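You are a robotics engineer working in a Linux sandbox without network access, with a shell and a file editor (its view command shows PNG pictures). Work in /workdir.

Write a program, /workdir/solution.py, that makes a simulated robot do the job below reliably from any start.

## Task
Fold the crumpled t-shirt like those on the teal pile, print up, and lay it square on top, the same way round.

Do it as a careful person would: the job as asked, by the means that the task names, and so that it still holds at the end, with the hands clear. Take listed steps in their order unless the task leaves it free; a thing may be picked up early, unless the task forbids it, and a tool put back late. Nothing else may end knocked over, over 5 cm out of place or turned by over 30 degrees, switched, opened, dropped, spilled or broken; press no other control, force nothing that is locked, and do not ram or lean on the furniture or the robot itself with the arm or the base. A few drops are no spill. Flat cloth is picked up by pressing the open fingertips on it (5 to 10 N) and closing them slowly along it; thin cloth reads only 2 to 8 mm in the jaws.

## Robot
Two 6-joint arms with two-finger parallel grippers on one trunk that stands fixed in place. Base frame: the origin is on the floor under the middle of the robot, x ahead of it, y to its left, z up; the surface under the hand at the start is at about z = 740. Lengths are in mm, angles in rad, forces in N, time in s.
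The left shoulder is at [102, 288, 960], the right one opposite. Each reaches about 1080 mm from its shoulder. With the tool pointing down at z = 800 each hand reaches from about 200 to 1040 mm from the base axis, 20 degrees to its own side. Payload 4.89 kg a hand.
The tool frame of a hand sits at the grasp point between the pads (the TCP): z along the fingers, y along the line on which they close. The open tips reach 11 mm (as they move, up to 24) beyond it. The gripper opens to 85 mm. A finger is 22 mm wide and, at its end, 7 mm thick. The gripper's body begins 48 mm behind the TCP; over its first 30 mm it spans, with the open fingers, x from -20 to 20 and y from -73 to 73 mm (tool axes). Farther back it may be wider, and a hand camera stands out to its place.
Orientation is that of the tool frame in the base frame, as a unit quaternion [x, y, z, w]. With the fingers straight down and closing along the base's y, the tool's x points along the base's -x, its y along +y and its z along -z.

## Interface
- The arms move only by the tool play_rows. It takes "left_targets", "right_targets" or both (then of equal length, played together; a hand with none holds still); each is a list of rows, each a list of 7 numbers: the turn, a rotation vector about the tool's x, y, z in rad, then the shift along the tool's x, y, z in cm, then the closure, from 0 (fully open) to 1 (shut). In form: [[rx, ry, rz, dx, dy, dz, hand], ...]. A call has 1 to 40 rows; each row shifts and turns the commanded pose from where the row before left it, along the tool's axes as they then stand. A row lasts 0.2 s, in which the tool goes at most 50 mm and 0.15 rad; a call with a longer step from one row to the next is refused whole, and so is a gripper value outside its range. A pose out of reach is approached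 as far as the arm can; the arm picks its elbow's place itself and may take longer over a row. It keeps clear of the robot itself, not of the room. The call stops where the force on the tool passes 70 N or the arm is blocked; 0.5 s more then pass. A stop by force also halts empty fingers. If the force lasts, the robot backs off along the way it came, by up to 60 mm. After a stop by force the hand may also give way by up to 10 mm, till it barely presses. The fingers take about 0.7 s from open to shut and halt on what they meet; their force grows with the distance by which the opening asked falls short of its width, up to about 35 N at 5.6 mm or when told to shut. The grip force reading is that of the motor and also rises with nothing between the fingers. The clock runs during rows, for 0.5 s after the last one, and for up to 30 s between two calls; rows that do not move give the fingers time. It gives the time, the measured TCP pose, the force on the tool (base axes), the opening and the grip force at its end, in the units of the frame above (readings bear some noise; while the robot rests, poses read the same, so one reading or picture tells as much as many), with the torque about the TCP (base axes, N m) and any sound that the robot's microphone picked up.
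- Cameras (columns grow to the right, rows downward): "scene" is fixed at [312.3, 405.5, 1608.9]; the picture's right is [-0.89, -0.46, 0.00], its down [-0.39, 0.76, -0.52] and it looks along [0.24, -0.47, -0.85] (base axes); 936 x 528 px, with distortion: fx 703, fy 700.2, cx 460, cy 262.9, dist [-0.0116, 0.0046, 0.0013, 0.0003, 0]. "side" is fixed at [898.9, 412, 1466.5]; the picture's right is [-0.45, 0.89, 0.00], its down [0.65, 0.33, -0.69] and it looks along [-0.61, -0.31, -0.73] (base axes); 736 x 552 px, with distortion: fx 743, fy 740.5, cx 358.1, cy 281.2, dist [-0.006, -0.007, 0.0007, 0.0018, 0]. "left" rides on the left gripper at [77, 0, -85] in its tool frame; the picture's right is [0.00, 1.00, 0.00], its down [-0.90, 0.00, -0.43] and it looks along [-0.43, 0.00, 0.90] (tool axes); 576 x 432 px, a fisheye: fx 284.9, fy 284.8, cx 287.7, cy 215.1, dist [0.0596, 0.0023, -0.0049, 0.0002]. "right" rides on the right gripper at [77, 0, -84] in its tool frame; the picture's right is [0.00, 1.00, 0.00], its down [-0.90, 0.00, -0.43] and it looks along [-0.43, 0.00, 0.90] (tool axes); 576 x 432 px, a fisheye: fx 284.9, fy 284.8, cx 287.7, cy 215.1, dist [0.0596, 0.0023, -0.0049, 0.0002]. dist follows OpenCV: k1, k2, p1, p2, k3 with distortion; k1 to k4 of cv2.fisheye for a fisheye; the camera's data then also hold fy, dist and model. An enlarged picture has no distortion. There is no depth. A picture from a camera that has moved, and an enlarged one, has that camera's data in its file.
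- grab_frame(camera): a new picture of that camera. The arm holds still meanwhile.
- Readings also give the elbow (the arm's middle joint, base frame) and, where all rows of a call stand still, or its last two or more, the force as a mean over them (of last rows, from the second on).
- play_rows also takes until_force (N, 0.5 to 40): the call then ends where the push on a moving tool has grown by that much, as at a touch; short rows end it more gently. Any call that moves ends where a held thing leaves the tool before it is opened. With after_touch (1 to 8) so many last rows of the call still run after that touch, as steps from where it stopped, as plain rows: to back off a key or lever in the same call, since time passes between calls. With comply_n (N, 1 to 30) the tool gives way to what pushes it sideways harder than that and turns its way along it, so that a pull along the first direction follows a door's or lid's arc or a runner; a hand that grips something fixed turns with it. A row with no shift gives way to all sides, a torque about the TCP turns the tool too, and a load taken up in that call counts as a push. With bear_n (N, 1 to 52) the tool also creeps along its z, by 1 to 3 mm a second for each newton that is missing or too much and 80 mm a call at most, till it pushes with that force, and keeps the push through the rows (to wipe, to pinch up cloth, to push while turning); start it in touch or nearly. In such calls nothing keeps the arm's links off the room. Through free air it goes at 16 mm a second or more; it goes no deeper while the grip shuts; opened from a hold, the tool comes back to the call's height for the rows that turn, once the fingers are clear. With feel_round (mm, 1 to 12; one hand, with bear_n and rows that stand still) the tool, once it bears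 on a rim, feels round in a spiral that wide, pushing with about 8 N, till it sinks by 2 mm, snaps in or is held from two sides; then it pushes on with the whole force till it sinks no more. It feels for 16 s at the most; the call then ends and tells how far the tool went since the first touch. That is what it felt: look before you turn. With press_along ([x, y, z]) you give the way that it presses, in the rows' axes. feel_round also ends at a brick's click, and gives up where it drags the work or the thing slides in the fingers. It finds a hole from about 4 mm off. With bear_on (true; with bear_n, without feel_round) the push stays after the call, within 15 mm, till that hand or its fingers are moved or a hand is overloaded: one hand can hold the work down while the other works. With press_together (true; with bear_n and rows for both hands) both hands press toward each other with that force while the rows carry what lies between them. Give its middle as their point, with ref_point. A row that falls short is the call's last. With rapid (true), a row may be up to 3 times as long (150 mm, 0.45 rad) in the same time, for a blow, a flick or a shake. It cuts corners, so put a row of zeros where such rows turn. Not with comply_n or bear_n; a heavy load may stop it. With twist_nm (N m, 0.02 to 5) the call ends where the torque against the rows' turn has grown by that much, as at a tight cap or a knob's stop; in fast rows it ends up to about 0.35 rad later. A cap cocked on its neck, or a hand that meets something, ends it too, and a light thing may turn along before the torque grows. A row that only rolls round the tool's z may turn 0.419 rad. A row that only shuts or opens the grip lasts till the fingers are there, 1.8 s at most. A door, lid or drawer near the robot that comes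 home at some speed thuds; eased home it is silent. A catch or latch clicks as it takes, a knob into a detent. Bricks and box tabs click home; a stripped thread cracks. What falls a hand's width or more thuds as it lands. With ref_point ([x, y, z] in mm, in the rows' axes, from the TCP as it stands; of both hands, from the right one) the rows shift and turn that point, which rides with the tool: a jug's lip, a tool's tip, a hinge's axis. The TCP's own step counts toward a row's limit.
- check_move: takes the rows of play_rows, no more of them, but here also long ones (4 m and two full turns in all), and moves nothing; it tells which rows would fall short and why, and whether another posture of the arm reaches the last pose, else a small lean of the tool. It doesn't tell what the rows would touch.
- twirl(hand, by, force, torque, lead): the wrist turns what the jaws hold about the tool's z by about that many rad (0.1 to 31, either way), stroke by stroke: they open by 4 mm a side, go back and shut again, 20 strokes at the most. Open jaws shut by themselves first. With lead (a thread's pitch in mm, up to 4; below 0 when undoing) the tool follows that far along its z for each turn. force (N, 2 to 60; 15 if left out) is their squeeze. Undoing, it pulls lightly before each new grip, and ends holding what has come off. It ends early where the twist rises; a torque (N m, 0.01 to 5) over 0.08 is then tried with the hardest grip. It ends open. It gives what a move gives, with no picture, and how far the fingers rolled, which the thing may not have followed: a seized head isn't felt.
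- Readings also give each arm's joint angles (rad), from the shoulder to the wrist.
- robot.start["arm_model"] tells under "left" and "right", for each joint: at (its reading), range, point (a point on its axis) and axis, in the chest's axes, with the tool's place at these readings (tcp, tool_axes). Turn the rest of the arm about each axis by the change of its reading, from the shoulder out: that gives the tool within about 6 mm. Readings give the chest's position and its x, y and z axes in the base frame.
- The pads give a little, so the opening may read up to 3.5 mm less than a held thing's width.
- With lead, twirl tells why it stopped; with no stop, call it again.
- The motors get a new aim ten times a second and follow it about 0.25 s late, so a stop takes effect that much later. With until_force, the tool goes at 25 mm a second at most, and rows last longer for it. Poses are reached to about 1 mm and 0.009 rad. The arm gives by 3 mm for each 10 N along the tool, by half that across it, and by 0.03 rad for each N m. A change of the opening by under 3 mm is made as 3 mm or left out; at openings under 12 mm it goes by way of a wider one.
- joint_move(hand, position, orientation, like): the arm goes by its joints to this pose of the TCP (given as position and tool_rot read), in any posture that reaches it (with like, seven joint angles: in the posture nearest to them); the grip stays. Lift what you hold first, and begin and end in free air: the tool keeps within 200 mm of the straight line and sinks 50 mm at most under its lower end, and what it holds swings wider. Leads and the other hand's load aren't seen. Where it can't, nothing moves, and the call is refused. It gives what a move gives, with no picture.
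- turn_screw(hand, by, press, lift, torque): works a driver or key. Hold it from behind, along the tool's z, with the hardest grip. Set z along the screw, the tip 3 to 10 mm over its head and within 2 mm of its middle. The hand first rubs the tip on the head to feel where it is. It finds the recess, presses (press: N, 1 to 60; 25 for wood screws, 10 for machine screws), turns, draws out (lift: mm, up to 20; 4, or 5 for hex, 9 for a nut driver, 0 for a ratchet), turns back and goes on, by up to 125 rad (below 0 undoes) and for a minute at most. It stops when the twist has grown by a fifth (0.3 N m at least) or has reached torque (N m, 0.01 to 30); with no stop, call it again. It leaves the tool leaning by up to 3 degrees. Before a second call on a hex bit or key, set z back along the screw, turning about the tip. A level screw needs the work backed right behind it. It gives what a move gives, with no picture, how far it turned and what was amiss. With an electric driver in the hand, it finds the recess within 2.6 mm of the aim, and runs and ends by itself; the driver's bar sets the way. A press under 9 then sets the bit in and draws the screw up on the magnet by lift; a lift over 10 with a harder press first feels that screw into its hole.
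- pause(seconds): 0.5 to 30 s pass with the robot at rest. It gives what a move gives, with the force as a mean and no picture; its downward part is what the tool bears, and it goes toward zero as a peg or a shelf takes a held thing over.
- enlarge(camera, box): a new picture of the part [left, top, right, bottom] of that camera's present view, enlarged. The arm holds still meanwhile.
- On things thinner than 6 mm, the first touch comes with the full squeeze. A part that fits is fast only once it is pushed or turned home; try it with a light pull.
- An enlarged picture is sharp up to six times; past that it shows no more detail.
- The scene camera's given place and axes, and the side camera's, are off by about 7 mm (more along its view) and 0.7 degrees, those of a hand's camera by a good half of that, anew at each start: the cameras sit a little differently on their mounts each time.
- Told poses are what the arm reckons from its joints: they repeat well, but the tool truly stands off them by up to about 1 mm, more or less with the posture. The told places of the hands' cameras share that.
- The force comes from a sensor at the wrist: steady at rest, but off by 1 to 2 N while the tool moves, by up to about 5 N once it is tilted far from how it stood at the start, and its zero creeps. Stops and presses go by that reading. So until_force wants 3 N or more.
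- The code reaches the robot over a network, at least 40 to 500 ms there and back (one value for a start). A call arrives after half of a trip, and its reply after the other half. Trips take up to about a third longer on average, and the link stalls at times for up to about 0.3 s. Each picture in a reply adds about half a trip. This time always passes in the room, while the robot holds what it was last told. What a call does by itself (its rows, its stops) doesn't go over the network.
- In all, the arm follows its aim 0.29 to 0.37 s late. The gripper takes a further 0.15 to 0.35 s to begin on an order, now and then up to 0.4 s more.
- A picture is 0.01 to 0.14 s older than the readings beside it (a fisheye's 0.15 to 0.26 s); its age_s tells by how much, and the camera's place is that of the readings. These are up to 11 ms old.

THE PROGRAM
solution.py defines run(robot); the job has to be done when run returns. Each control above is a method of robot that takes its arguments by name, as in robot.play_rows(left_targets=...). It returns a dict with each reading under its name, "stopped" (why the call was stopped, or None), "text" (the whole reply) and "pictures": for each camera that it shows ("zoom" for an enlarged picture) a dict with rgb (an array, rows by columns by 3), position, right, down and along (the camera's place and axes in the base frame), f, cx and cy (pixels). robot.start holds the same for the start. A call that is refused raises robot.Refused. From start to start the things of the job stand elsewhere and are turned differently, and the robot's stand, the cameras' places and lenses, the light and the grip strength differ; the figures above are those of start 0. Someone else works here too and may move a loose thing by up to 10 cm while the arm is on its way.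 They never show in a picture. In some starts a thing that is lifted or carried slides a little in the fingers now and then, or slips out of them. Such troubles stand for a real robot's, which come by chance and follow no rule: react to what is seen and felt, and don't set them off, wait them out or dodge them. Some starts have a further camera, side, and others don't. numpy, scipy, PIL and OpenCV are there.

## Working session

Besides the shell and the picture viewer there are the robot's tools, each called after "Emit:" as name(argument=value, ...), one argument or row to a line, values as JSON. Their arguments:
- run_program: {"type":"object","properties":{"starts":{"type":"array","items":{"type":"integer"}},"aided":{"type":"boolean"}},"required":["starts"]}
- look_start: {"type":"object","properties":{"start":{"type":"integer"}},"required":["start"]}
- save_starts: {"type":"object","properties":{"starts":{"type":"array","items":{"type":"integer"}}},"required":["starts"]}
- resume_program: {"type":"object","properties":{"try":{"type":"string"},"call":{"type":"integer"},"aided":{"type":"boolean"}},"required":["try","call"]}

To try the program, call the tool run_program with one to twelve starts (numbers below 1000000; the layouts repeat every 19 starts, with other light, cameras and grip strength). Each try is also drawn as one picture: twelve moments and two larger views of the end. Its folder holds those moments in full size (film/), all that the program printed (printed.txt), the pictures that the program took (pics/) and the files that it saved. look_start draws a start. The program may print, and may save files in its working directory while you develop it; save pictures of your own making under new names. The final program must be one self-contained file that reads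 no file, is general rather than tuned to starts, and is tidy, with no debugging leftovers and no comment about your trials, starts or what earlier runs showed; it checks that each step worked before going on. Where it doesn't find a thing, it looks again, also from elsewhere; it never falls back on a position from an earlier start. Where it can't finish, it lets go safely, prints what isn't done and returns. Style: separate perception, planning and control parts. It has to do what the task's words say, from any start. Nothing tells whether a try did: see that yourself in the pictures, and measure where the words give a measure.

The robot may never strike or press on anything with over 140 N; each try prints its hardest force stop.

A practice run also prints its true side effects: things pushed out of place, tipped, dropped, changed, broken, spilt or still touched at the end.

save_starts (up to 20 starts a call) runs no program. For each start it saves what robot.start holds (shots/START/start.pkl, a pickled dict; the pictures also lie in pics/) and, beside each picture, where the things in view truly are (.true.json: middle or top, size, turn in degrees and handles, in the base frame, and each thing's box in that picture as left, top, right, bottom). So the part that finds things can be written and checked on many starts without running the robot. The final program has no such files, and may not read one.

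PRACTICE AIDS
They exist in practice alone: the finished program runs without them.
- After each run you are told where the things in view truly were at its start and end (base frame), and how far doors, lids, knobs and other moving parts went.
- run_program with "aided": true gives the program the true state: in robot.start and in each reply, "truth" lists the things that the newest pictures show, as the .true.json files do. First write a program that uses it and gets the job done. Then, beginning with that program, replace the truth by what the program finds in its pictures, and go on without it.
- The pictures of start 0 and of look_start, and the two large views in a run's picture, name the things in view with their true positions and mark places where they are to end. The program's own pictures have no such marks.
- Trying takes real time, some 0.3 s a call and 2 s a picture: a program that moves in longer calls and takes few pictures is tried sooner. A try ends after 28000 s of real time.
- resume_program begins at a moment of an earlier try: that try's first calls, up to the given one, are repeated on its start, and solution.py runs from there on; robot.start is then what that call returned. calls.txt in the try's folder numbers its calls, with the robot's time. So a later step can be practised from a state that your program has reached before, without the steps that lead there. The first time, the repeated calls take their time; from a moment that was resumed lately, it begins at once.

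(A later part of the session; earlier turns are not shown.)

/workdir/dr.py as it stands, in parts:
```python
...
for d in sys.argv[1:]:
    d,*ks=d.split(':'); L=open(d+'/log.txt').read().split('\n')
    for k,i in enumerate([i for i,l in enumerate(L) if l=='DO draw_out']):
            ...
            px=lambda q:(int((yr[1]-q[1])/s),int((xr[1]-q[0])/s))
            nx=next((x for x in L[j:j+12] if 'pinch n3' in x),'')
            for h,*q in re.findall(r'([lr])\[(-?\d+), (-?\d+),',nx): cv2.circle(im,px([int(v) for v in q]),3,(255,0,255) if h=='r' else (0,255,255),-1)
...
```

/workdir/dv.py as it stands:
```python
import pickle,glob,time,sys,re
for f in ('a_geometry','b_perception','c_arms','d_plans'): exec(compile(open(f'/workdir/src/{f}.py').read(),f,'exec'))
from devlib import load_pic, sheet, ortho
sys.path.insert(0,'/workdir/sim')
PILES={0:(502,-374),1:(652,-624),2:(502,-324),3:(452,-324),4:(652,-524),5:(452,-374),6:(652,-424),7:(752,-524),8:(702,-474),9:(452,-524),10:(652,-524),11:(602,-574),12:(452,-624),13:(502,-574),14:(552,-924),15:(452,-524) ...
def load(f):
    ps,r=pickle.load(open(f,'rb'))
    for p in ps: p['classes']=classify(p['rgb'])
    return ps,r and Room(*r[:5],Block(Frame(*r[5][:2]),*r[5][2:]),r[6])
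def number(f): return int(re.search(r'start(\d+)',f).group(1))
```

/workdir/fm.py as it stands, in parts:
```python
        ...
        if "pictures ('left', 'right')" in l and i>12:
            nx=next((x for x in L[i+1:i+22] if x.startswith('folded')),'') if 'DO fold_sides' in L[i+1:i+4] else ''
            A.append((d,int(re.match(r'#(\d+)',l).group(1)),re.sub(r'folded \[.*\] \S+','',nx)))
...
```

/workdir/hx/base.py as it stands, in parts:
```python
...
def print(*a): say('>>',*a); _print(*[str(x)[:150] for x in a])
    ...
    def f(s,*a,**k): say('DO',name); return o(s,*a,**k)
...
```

View /workdir/v/a.png

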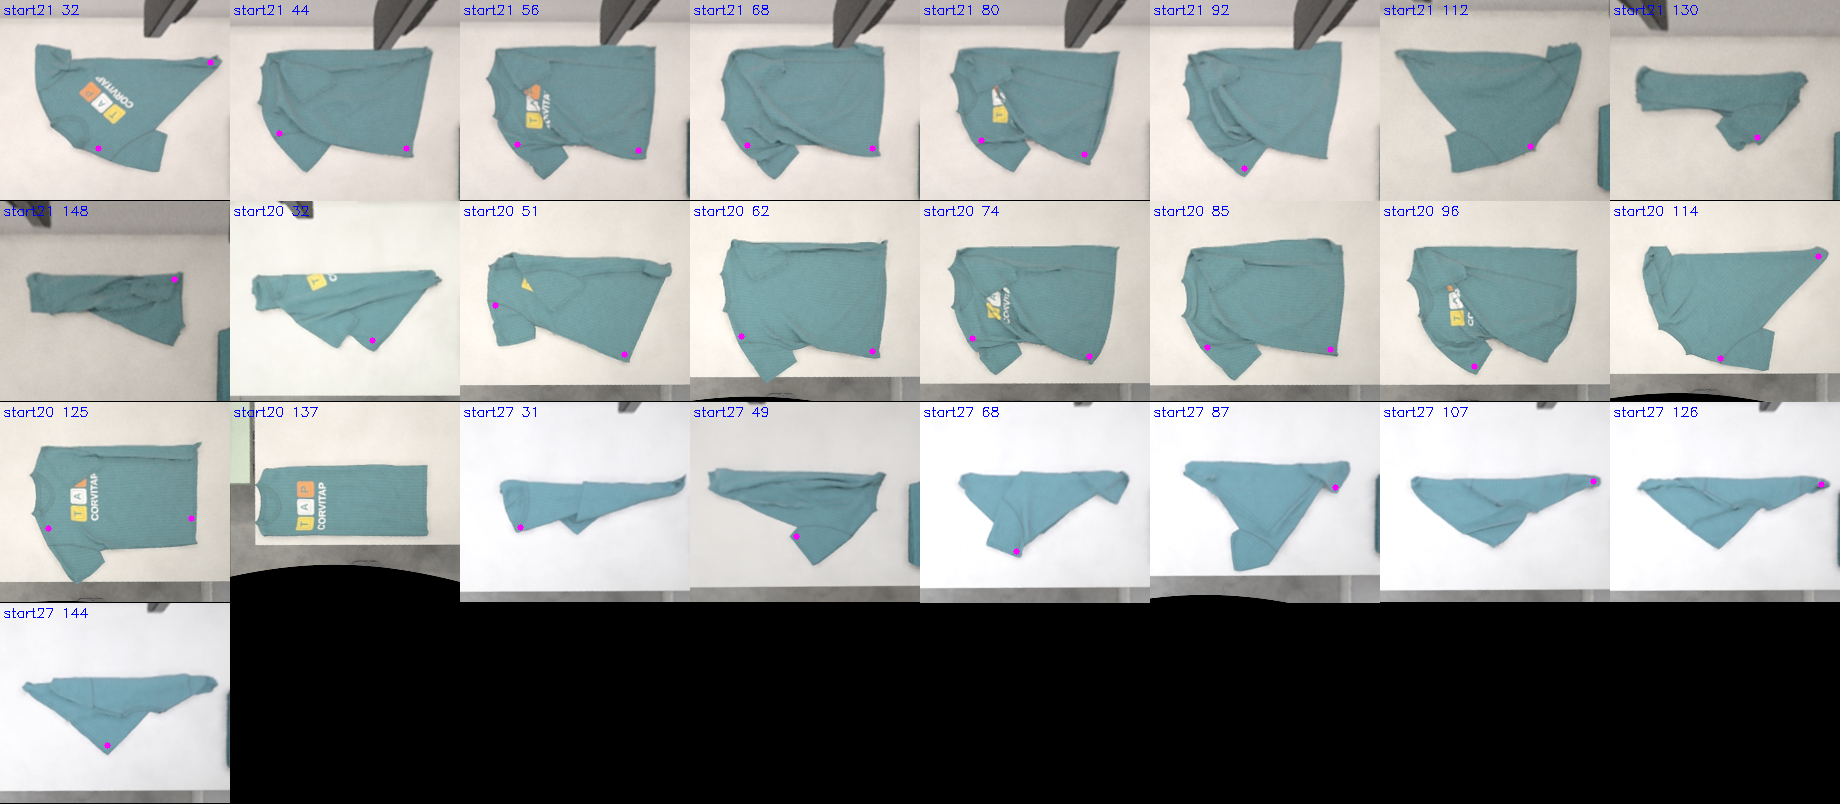

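```bash
cd /workdir && export OMP_NUM_THREADS=1; cat > oo.py <<'EOF'
"""oo.py dir... : each open_out: gaps of the collar-side and hem-side hand, and the result"""
import sys,re
for d in sys.argv[1:]:
    L=open(d+'/log.txt').read().split('\n'); mir='DO change_sides' in L
    for i,l in enumerate(L):
        if l not in('DO open_out','DO fold_sides') or 'pinch' not in L[i+1]: continue
        b=next(x for x in L[i::-1] if x.startswith('match')); j=next((k for k in range(i,len(L)) if L[k].startswith(('match','folded'))),None)
        if j is None: continue
        seg=L[i:j]; g=lambda x:re.findall(r'gap (\S+) gf (\S+)',x)
        p=[x for x in seg if 'pinch n3' in x][0]; s=[x for x in seg if 'stretch' in x]; e=[x for x in seg if re.search(r'(spread|fold_sides) n',x)][-1]
        dur=float(re.search(r'clk (\S+)',p).group(1))-float(re.search(r'clk (\S+)',seg[seg.index(p)-1]).group(1))
        o=-1 if mir else 1; f=lambda x:re.sub(r"match |up |area |False|\.0 |000|'|folded \[.*\] \S+",' ',x).replace('  ',' ')[:48]
        P=[[int(v) for v in q] for q in re.findall(r'[lr]\[(-?\d+), (-?\d+), (\d+)\]',s[0])] if s else [[0,0],[0,0]]
        print(d[-11:],l[3],f'{dur:.0f}s',*[f'{a[0]}>{c[0]}/{float(c[1]):.0f}' for a,c in list(zip(g(p),g(e)))[::o]],'span',P[0][1]-P[1][1],'|',f(b)[:32],'=>',f(L[j]))
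EOF
python3 oo.py runs/02[0-3]_start*; grep -l -i -E "shake|flick|fling" hx/*.py
```

```text
/020_start0 o 8s 4.0>3.2/35 6.5>4.8/34 span 574 |  1609 True 228834 [ sc , s ] =>  674   255186 [ shc , hc ]
/020_start0 o 14s 4.0>3.2/35 4.0>4.0/35 span 589 |  674   255186 [ shc , hc ] =>  1583 True 281160 [ shc , hc ]
/020_start0 f 16s 7.6>3.2/33 3.6>3.2/29 span 631 |  1583 True 281160 [ shc , hc ] =>  w 269 l 655 off -12 jut 9 box 0.94
020_start12 o 5s 3.6>3.6/23 7.6>6.8/13 span 570 |  1529 True 223281 [ sc , s ] =>  822   251658 [ shc , hc ]
020_start12 o 8s 7.6>3.6/22 3.6>3.1/23 span 599 |  822   251658 [ shc , hc ] =>  1684 True 289035 [ shc , hc ]
020_start12 f 9s 3.6>3.6/23 3.6>2.9/23 span 628 |  1684 True 289035 [ shc , hc ] =>  w 272 l 671 off -5 jut 3 box 0.95
/020_start4 o 12s 3.2>3.2/25 4.4>3.2/25 span 586 |  620   128727 [ sc ,  ] =>  951   266652 [ sc , hc ]
/020_start4 o 8s 4.4>3.6/25 7.6>5.2/18 span 576 |  951   266652 [ sc , hc ] =>  1445 True 274158 [ shc , hc ]
/020_start4 f 4s 4.0>3.6/25 3.6>3.6/25 span 620 |  1445 True 274158 [ shc , hc ] =>  w 269 l 671 off -11 jut 7 box 0.93
/021_start0 o 8s 4.0>3.2/35 7.2>6.8/20 span 576 |  1093 True 182385 [ sc ,  ] =>  1027   268560 [ shc , hc ]
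/021_start0 o 4s 3.2>3.2/35 3.2>3.2/28 span 593 |  1027   268560 [ shc , hc ] =>  1695 True 287289 [ shc , hc ]
/021_start0 f 4s 3.2>2.9/34 4.0>3.6/35 span 628 |  1695 True 287289 [ shc , hc ] =>  w 281 l 660 off -2 jut 8 box 0.93 flaw 0.47
021_start12 o 3s 3.6>3.6/23 4.8>4.3/23 span 580 |  1190 True 180252 [ sc ,  ] =>  1176   277272 [ shc , hc ]
021_start12 o 4s 3.6>3.6/23 3.1>3.1/22 span 589 |  1176   277272 [ shc , hc ] =>  1621 True 282123 [ shc , hc ]
021_start12 f 9s 3.6>3.6/23 2.9>1.9/22 span 644 |  1621 True 282123 [ shc , hc ] =>  w 293 l 648 off -7 jut 10 box 0.93 flaw 0.62
021_start14 o 8s 3.1>2.8/12 5.3>4.3/31 span 589 |  921   206505 [ s , sc ] =>  888 True 251649 [ hc , sc ]
021_start14 o 3s 3.7>3.7/31 4.0>4.0/30 span 491 |  888 True 251649 [ hc , sc ] =>  959   254367 [ h , shc ]
021_start14 o 4s 3.1>3.1/31 7.1>5.9/15 span 501 |  959   254367 [ h , shc ] =>  986 True 257328 [ hc , sc ]
021_start14 o 4s 3.7>3.7/30 5.3>5.3/20 span 561 |  986 True 257328 [ hc , sc ] =>  952   259155 [ hc , shc ]
021_start14 o 8s 4.0>3.1/31 4.7>4.3/31 span 574 |  952   259155 [ hc , shc ] =>  1591 True 268065 [ hc , shc ]
021_start14 f 3s 3.1>3.1/31 3.1>3.1/31 span 631 |  1591 True 268065 [ hc , shc ] =>  w 290 l 667 off -19 jut 9 box 0.92 flaw 1.43
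021_start16 o 8s 4.0>4.0/15 3.5>3.5/44 span 614 |  964   186417 [ s , sc ] =>  1078 True 252108 [ hc , shc ]
021_start16 o 8s 3.2>3.2/44 2.4>1.9/44 span 601 |  1078 True 252108 [ hc , shc ] =>  781   265356 [ c , sc ]
021_start16 o 8s 3.5>3.5/44 2.4>1.9/44 span 596 |  781   265356 [ c , sc ] =>  1351 True 278172 [ hc , shc ]
021_start16 f 8s 3.5>3.2/14 3.5>3.5/16 span 644 |  1351 True 278172 [ hc , shc ] =>  w 298 l 666 off -35 jut 16 box 0.89 flaw 2.73
/021_start4 o 7s 7.2>3.6/22 6.4>6.0/13 span 536 |  1151   216036 [ sc , s ] =>  918 True 242469 [ sc , h ]
/021_start4 o 4s 4.0>4.0/26 4.4>4.4/25 span 537 |  918 True 242469 [ sc , h ] =>  964   262557 [ shc , hc ]
/021_start4 o 8s 3.6>3.6/25 6.0>4.0/24 span 568 |  964   262557 [ shc , hc ] =>  1055 True 260433 [ shc , hc ]
/021_start4 f 4s 3.2>3.2/25 3.6>3.6/24 span 626 |  1055 True 260433 [ shc , hc ] =>  w 300 l 655 off -2 jut 9 box 0.91 flaw 1.06
/021_start7 o 4s 3.2>3.2/35 4.1>3.5/36 span 600 |  1147 True 171783 [ sc ,  ] =>  1079   279918 [ shc , hc ]
/021_start7 o 8s 4.1>4.1/11 3.2>3.2/36 span 611 |  1079   279918 [ shc , hc ] =>  1582 True 292356 [ shc , hc ]
/021_start7 f 7s 3.5>3.2/36 4.1>3.5/12 span 639 |  1582 True 292356 [ shc , hc ] =>  w 280 l 667 off 14 jut 6 box 0.95 flaw 1.04
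022_start20 o 4s 3.7>3.1/39 4.3>4.3/39 span 573 |  1467 True 231444 [] [ sc , s ] =>  1116   273906 [0.86] [ shc , hc ]
022_start24 o 8s 2.4>1.7/25 5.3>4.8/25 span 625 |  1381 True 201519 [] [ sc , s ] =>  1070   270522 [0.88] [ shc , hc ]
022_start28 o 8s 6.9>3.6/28 4.3>4.3/28 span 595 |  1115 True 177120 [] [ sc ,  ] =>  1105   268911 [0.99] [ shc , hc ]
022_start30 o 8s 2.8>4.3/29 span 759 |  630   168318 [0.49] [ c , shc ] =>  1031 True 162585 [] [ sc , s ]
022_start31 o 4s 3.3>3.3/26 6.3>5.9/21 span 593 |  1533 True 233775 [] [ sc , s ] =>  1225   282717 [0.83] [ shc , hc ]
023_start20 o 8s 2.8>3.1/39 2.5>2.5/17 span 582 |  1110   221193 [0.97] [ shc , hc =>  828   281808 [0.61] [ shc , hc ]
023_start20 o 8s 3.1>3.1/39 2.8>2.5/39 span 608 |  828   281808 [0.61] [ shc , hc  =>  909 True 264510 [0.57] [ shc , hc ]
023_start20 o 8s 3.7>3.7/15 4.0>4.0/12 span 564 |  909 True 264510 [0.57] [ shc ,  =>  689   271818 [0.51] [ shc , hc ]
023_start20 o 8s 3.1>3.1/39 2.5>2.5/14 span 603 |  689   271818 [0.51] [ shc , hc  =>  834 True 256761 [] [ sc , hc ]
023_start20 o 8s 2.8>2.8/19 3.1>3.1/39 span 593 |  1037   226791 [] [ sc , s ] =>  1350 True 272646 [0.88] [ shc , hc ]
023_start20 f 9s 4.0>4.0/13 3.7>3.7/39 span 632 |  1350 True 272646 [0.88] [ shc , =>  w 273 W 284 l 679 off 20 skew -0.5 box 0.94 fla
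023_start21 o 8s 6.7>3.5/28 6.1>5.1/28 span 619 |  1378 True 217683 [] [ sc , s ] =>  730   256041 [0.36] [ shc , hc ]
023_start21 o 8s 2.9>2.9/14 3.2>2.9/28 span 604 |  730   256041 [0.36] [ shc , hc  =>  1166 True 268362 [0.56] [ shc , hc ]
023_start21 o 8s 3.8>3.2/28 3.8>3.2/28 span 577 |  1166 True 268362 [0.56] [ shc , =>  688   267345 [0.52] [ shc , hc ]
023_start21 o 8s 3.5>3.5/28 2.9>1.9/27 span 591 |  688   267345 [0.52] [ shc , hc  =>  848 True 245754 [0.4] [ shc , hc ]
023_start21 o 8s 3.8>3.2/28 3.8>2.9/27 span 566 |  848 True 245754 [0.4] [ shc , h =>  526   246222 [] [ hc ,  ]
023_start21 o 3s 3.5>6.1/21 span 646 |  1088   229365 [] [ s , sc ] =>  449   122355 [0.64] [ , shc ]
023_start27 o 7s 4.0>4.0/29 span 674 |  869   140319 [] [ , sc ] =>  456   121077 [] [ c , c ]
023_start31 o 4s 2.6>2.6/27 7.9>7.6/21 span 583 |  1539 True 203526 [] [ sc , s ] =>  1155   278865 [0.79] [ shc , hc ]
023_start31 o 8s 5.0>3.6/26 3.6>3.3/27 span 597 |  1155   278865 [0.79] [ shc , hc =>  1456 True 292239 [0.88] [ shc , hc ]
023_start31 o 12s 4.0>3.6/27 2.3>2.0/27 span 612 |  1456 True 292239 [0.88] [ shc , =>  988   287775 [0.61] [ shc , hc ]
023_start31 o 7s 3.6>3.6/26 4.0>3.6/26 span 588 |  988   287775 [0.61] [ shc , hc  =>  1358 True 278802 [0.84] [ shc , hc ]
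023_start31 o 8s 3.6>3.6/27 4.3>3.6/27 span 588 |  1358 True 278802 [0.84] [ shc , =>  1159   282087 [0.79] [ shc , hc ]
023_start31 o 8s 3.3>3.3/27 4.3>3.3/27 span 598 |  1506 True 206460 [] [ sc , s ] =>  770   243252 [] [ s , c ]
023_start33 o 4s 3.6>3.2/27 4.8>4.4/28 span 609 |  1086   213777 [] [ s , sc ] =>  951 True 251073 [0.49] [ h , shc ]
023_start33 o 8s 2.8>2.8/28 3.6>3.2/27 span 603 |  951 True 251073 [0.49] [ h , sh =>  1344   280017 [0.98] [ hc , shc ]
023_start33 o 8s 4.4>3.6/28 2.4>2.0/27 span 607 |  1344   280017 [0.98] [ hc , shc =>  1109 True 283635 [0.56] [ hc , shc ]
023_start33 o 8s 3.6>3.6/28 2.8>2.4/28 span 608 |  1109 True 283635 [0.56] [ hc ,  =>  767   270837 [0.59] [ hc , shc ]
023_start33 o 8s 4.0>4.0/28 3.6>2.8/28 span 599 |  767   270837 [0.59] [ hc , shc  =>  880 True 263754 [0.52] [ hc , shc ]
```

```bash
cd /workdir && export OMP_NUM_THREADS=1; S=1.7 C=3 python3 sq.py runs/023_start21:30:56 runs/023_start33:55:90
```

```text
(no output)
```

View /workdir/v/a.png

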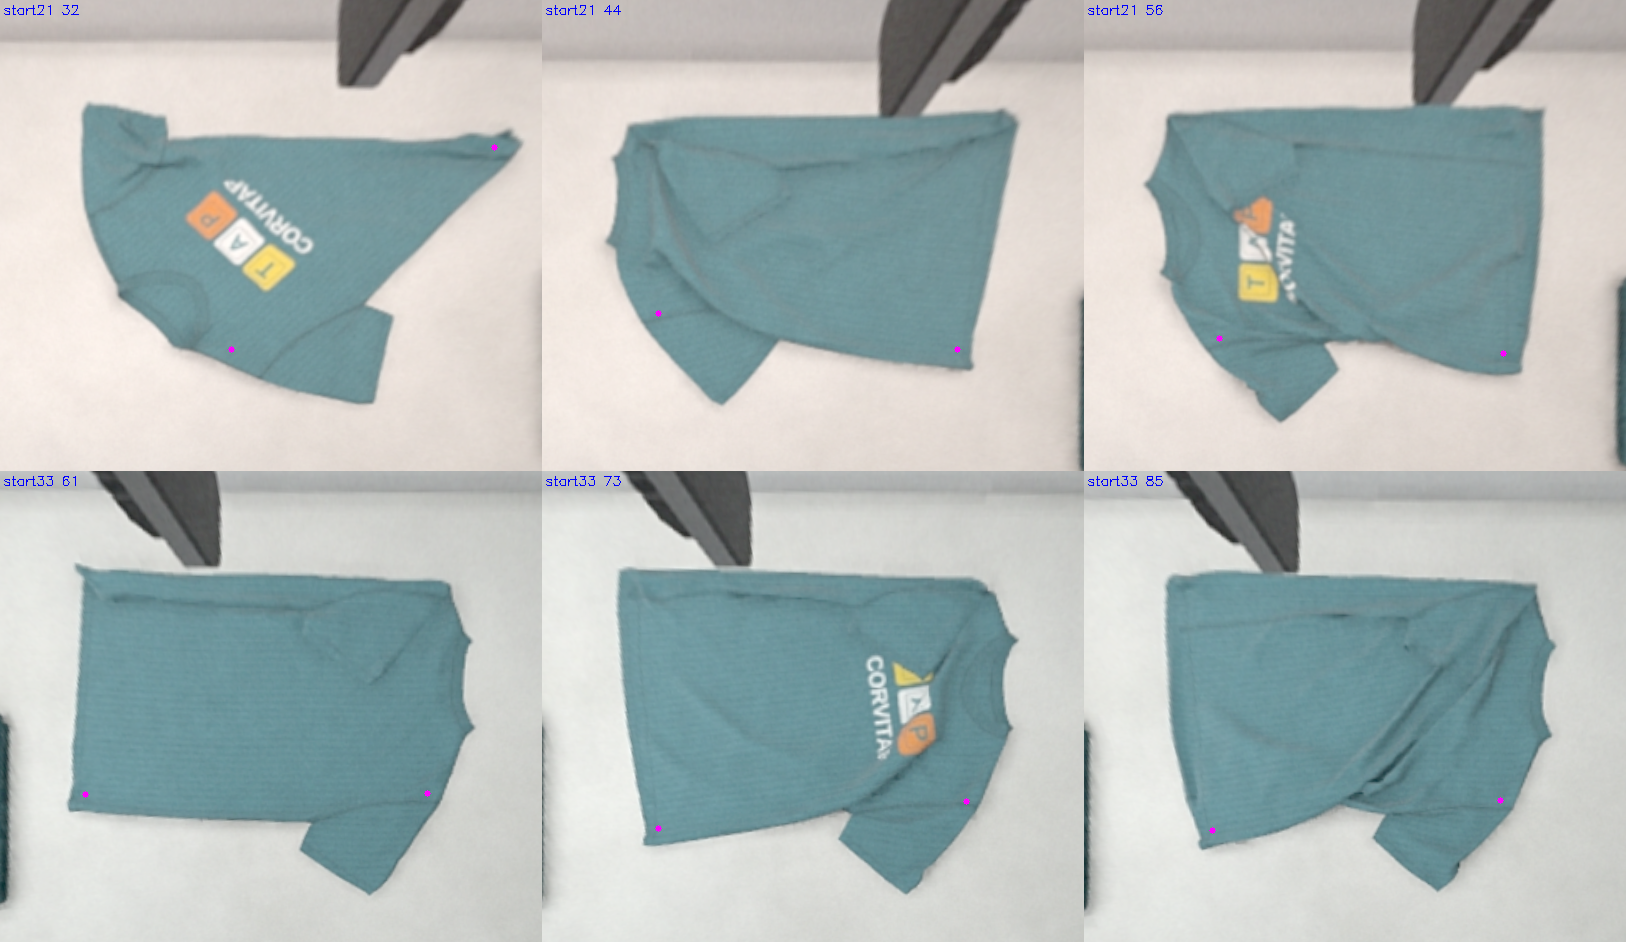

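```bash
cd /workdir; ls; wc -l src/*.py; cat src/a_geometry.py src/c_arms.py
```

```text
__pycache__
cl.py
devlib.py
dr.py
dv.py
e1.py
ed.py
en.py
ex.py
final.py
fl.py
fm.py
gr.py
hx
kin.py
lk.py
loc
loc.py
mk.py
oo.py
pics
runs
shots
sim
sm.sh
sn.py
solution.py
sq.py
src
st.py
start0
t2.py
t3.py
t4.py
t5.py
t6.py
t_arm.py
t_clamp.py
t_lane.py
t_tow.py
v
vz.py
xp.py
   76 src/a_geometry.py
  379 src/b_perception.py
  172 src/c_arms.py
  287 src/d_plans.py
  160 src/e_control.py
  468 src/f_job.py
 1542 total
import itertools
import math
from collections import Counter, namedtuple
from contextlib import contextmanager, suppress

import cv2
import numpy as np
from scipy import ndimage as ndi
from scipy.spatial.transform import Rotation

HANDS = ("left", "right")
SIDE = {"left": 1, "right": -1}
OTHER = {"left": "right", "right": "left"}
UP = np.array([0.0, 0.0, 1.0])
FULL_GAP = 85.0


class Trouble(Exception):
    """A step cannot be planned or did not work."""


FAULTS = Trouble, ValueError, IndexError   # the last two arise where a picture shows too little to measure


# --------------------------------------------------------------------------
# Geometry
# --------------------------------------------------------------------------

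def vec(*parts):
    return np.hstack(parts).astype(float)


def norm(v):
    return np.linalg.norm(v, axis=-1)


def unit(v):
    return v / np.maximum(norm(v), 1e-9)[..., None]


def dot(a, b):
    return (a * b).sum(-1)


def heading(v):
    return math.atan2(v[1], v[0])


def direction(angle):
    return np.array([math.cos(angle), math.sin(angle)])


def across(v):
    """The plane vector a quarter turn to the left of v."""
    return np.stack([-v[..., 1], v[..., 0]], -1)


def wrap(angle, period=2 * math.pi):
    return (angle + period / 2) % period - period / 2


def rotation(turn):
    turn = np.asarray(turn, float)
    return Rotation.from_rotvec(turn.reshape(-1, 3)).as_matrix().reshape(turn.shape + (3,))


def turn_between(first, second):
    """The rotation vector from one orientation to another, in the axes of the first."""
    change = np.swapaxes(first, -1, -2) @ second
    return Rotation.from_matrix(change.reshape(-1, 3, 3)).as_rotvec().reshape(change.shape[:-1])


def tool_axes(yaw=0.0, tilt=0.0):
    """Fingers down and closing across the heading `yaw`, then tilted toward that heading."""
    return rotation([0, 0, yaw]) @ rotation([0, -tilt, 0]) @ np.diag([-1.0, 1.0, -1.0])


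# --------------------------------------------------------------------------
# Planning: arm paths
# --------------------------------------------------------------------------

Pose = namedtuple("Pose", "point axes gap", defaults=(None, None, None))


class Arm:
    """Closed-form model of one arm: its joint angles and a chain of spheres round its links."""

    HAND_SPHERES = np.array([[0, 52, -55, 20], [0, -52, -55, 20], [80, 0, -100, 20],
                             [0, 0, -110, 45], [0, 0, -175, 45], [0, 0, -242, 55]], float)
    RADII = np.r_[[65] * 4, [58] * 2, [45] * 4, [55] * 2, HAND_SPHERES[:, 3]]

    def __init__(self, start, hand):
        model = start["arm_model"][hand]
        real = norm(np.array(model["axis"])) > 0.5
        points, axes = np.array(model["point"])[real], np.array(model["axis"])[real]
        links = norm(np.cross(np.diff(points, axis=0), axes[1]))
        self.side = SIDE[hand]
        self.limits = np.array(model["range"])[real]
        self.base = np.array(start["chest position"]) + points[0] @ np.array(start["chest axes"])
        self.upper, self.fore = links[1], links[2]
        self.offset = abs((points[4] - points[0]) @ axes[1])
        self.wrist = abs((points[5] - points[4]) @ axes[4])
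        self.hand = (model["tcp"] - points[4]) @ model["tool_axes"][2]

    def _wrist(self, point, axes):
        """The arm's plane (outward, sideways), the wrist's offset and the forearm's end."""
        fingers = axes[..., 2]
        centre = point - self.hand * fingers - self.base
        radius = np.maximum(norm(centre[..., :2]), self.offset + 1)
        pan = np.arctan2(centre[..., 1], centre[..., 0]) + self.side * np.arcsin(self.offset / radius)
        outward = np.stack([np.cos(pan), np.sin(pan), 0 * pan], -1)
        sideways = np.cross(UP, outward)
        link = unit(np.cross(fingers, sideways))
        end = centre - self.wrist * link + self.side * self.offset * sideways
        return pan, outward, sideways, link, end

    def slack(self, point, axes):
        """How much farther the arm could stretch at these poses."""
        return self.upper + self.fore - norm(self._wrist(point, axes)[-1])

    def solve(self, point, axes):
        """Joint angles, sphere centres and whether the pose is reached, for any number of poses."""
        pan, outward, sideways, link, end = self._wrist(point, axes)
        span = norm(end)
        elbow = np.arccos(np.clip((span ** 2 - self.upper ** 2 - self.fore ** 2)
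                                  / (2 * self.upper * self.fore), -1, 1))
        lift = (np.arctan2(dot(end, outward), end[..., 2])
                - np.arctan2(self.fore * np.sin(elbow), self.upper + self.fore * np.cos(elbow)))
        bend = lift + elbow - np.arctan2(-link[..., 2], dot(link, outward))
        swing = np.arccos(np.clip(-self.side * dot(axes[..., 2], sideways), -1, 1))
        roll = -self.side * np.arctan2(dot(np.cross(-link, axes[..., 0]), axes[..., 2]),
                                       dot(-link, axes[..., 0]))
        joints = np.stack([-self.side * pan, lift, elbow, bend, swing, roll], -1)
        reached = (np.all((joints > self.limits[:, 0] + 0.04) & (joints < self.limits[:, 1] - 0.04), -1)
                   & (span < self.upper + self.fore - 6) & (span > 175) & (np.sin(swing) > 0.25))
        upper = self.upper * (np.sin(lift)[..., None] * outward + np.cos(lift)[..., None] * UP)
        inward = -self.side * self.offset * sideways
        chain = ([inward + upper * t for t in (0.1, 0.4, 0.7, 1)] + [upper + inward / 2]
                 + [upper + (end - upper) * t for t in (0, 0.2, 0.4, 0.6, 0.8, 1)] + [end + inward])
        hand = point[..., None, :] + self.HAND_SPHERES[:, :3] @ np.swapaxes(axes, -1, -2)
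        return joints, np.concatenate([self.base + np.stack(chain, -2), hand], -2), reached

    def lean(self, points, axes):
        """The orientations, leant outward just as far as reaching the points needs."""
        angles = np.linspace(0, 1.7, 35)
        hinge = unit(np.cross(points - self.base, UP))
        leant = rotation(hinge[:, None] * angles[:, None]) @ axes[:, None]
        slacks = np.maximum.accumulate(self.slack(points[:, None], leant), axis=1)
        needed = [np.interp(20, row[:row.argmax() + 1], angles[:row.argmax() + 1]) for row in slacks]
        return rotation(hinge * np.array(needed)[:, None]) @ axes


class Paths:
    """Turns legs (hand -> Pose, None keeping a part) into short steps that are checked in the room."""

    def __init__(self, start):
        self.arms = {hand: Arm(start, hand) for hand in HANDS}
        self.room = None

    def clearance(self, spheres):
        """The least distance of an arm from the table, the pile and the walls."""
        room, (x, y, z) = self.room, np.moveaxis(spheres, -1, 0)
        if room is None:
            return np.full(x.shape[:-1], np.inf)
        from_pile = np.maximum(room.pile.distance(spheres[..., :2]), z - room.pile_top)
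        gaps = np.minimum.reduce([z - room.height, room.back - x, y - room.right, from_pile])
        return (gaps - Arm.RADII).min(-1)

    def feasible(self, hand, point, axes):
        joints, spheres, reached = self.arms[hand].solve(point, axes)
        return joints, reached & (self.clearance(spheres) > 8)

    def exact(self, ways):
        """Those of the ways (lists of legs) for which no hand has to lean."""
        return (way for way in ways
                if all(self.arms[hand].slack(pose.point, pose.axes) > 20 for leg in way for hand, pose in leg.items()))

    def in_view(self, hand, poses):
        """Chains of spheres round what a hand's camera sees of the robot: its fingers and the other arm."""
        own, other = poses[hand], poses[OTHER[hand]]
        fingers = [np.c_[own.point + np.array([[0, side * 47, 9], [0, side * 56, -30]]) @ own.axes.T, [13, 16]]
                   for side in (1, -1)]
        arm = np.c_[self.arms[OTHER[hand]].solve(other.point, other.axes)[1], Arm.RADII]
        return fingers + [np.vstack([arm[:12], arm[:11:-1], vec(other.point, 45)])]

    def first(self, now, options):
        """The first list of legs that the arms can follow from the poses `now`; None if there is none."""
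        for legs in options:
            try:
                self.tracks(now, legs)
                return legs
            except Trouble:
                continue
        return None

    def tracks(self, now, legs):
        """Close-set poses for both hands from their poses `now` through the legs."""
        dense = {hand: [[part] for part in now[hand]] for hand in HANDS}
        for leg in legs:
            moves = {}
            for hand in HANDS:
                first = Pose(*(parts[-1] for parts in dense[hand]))
                last = Pose(*(a if b is None else b for a, b in zip(first, leg.get(hand, Pose()))))
                moves[hand] = first, last, turn_between(first.axes, last.axes)
            count = int(max(max(norm(b.point - a.point) / 15, norm(turn) / 0.05)
                            for a, b, turn in moves.values())) + 1
            share = np.arange(1, count + 1)[:, None] / count
            for hand, (first, last, turn) in moves.items():
                dense[hand][0].extend(first.point + (last.point - first.point) * share)
                dense[hand][1].extend(first.axes @ rotation(turn * share))
                dense[hand][2].extend([last.gap] * count)
        tracks = {}
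        for hand, parts in dense.items():
            points, axes, gaps = map(np.array, parts)
            if np.ptp(points, axis=0).any():
                axes[1:] = self.arms[hand].lean(points[1:], axes[1:])
            tracks[hand] = Pose(points, axes, gaps)
        self.check(tracks)
        return tracks

    def check(self, tracks):
        """A path may leave a tight spot, but it may not enter one."""
        spheres = {}
        for hand, track in tracks.items():
            joints, spheres[hand], reached = self.arms[hand].solve(track.point, track.axes)
            if (~reached[1:] & reached[:-1]).any() or abs(np.diff(joints, axis=0)).max() > 1:
                raise Trouble(f"the {hand} hand cannot reach that far")
            clear = self.clearance(spheres[hand])
            if clear.min() < min(5, clear[0] - 3):
                raise Trouble(f"the {hand} arm would touch the room")
        apart = norm(spheres["left"][:, :, None] - spheres["right"][:, None]) - Arm.RADII[:, None] - Arm.RADII
        if apart.min() < min(30, apart[0].min() - 3):
            raise Trouble("the arms would meet")

    @staticmethod
    def thin(tracks, step):
        """The tracks in even rows of at most `step` mm."""
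        turns = {hand: turn_between(t.axes[:-1], t.axes[1:]) for hand, t in tracks.items()}
        cost = np.max([np.maximum(norm(np.diff(t.point, axis=0)) / step, norm(turns[hand]) / (0.0029 * step))
                       for hand, t in tracks.items()], axis=0)
        total = np.r_[0, np.cumsum(cost + 1e-6)]
        marks = np.interp(np.linspace(0, total[-1], math.ceil(total[-1]) + 1), total, np.arange(len(total)))
        index = np.minimum(marks.astype(int), len(cost) - 1)
        share = (marks - index)[:, None]
        return {hand: Pose(t.point[index] * (1 - share) + t.point[index + 1] * share,
                           t.axes[index] @ rotation(turns[hand][index] * share), t.gap[index + 1])
                for hand, t in tracks.items()}
```

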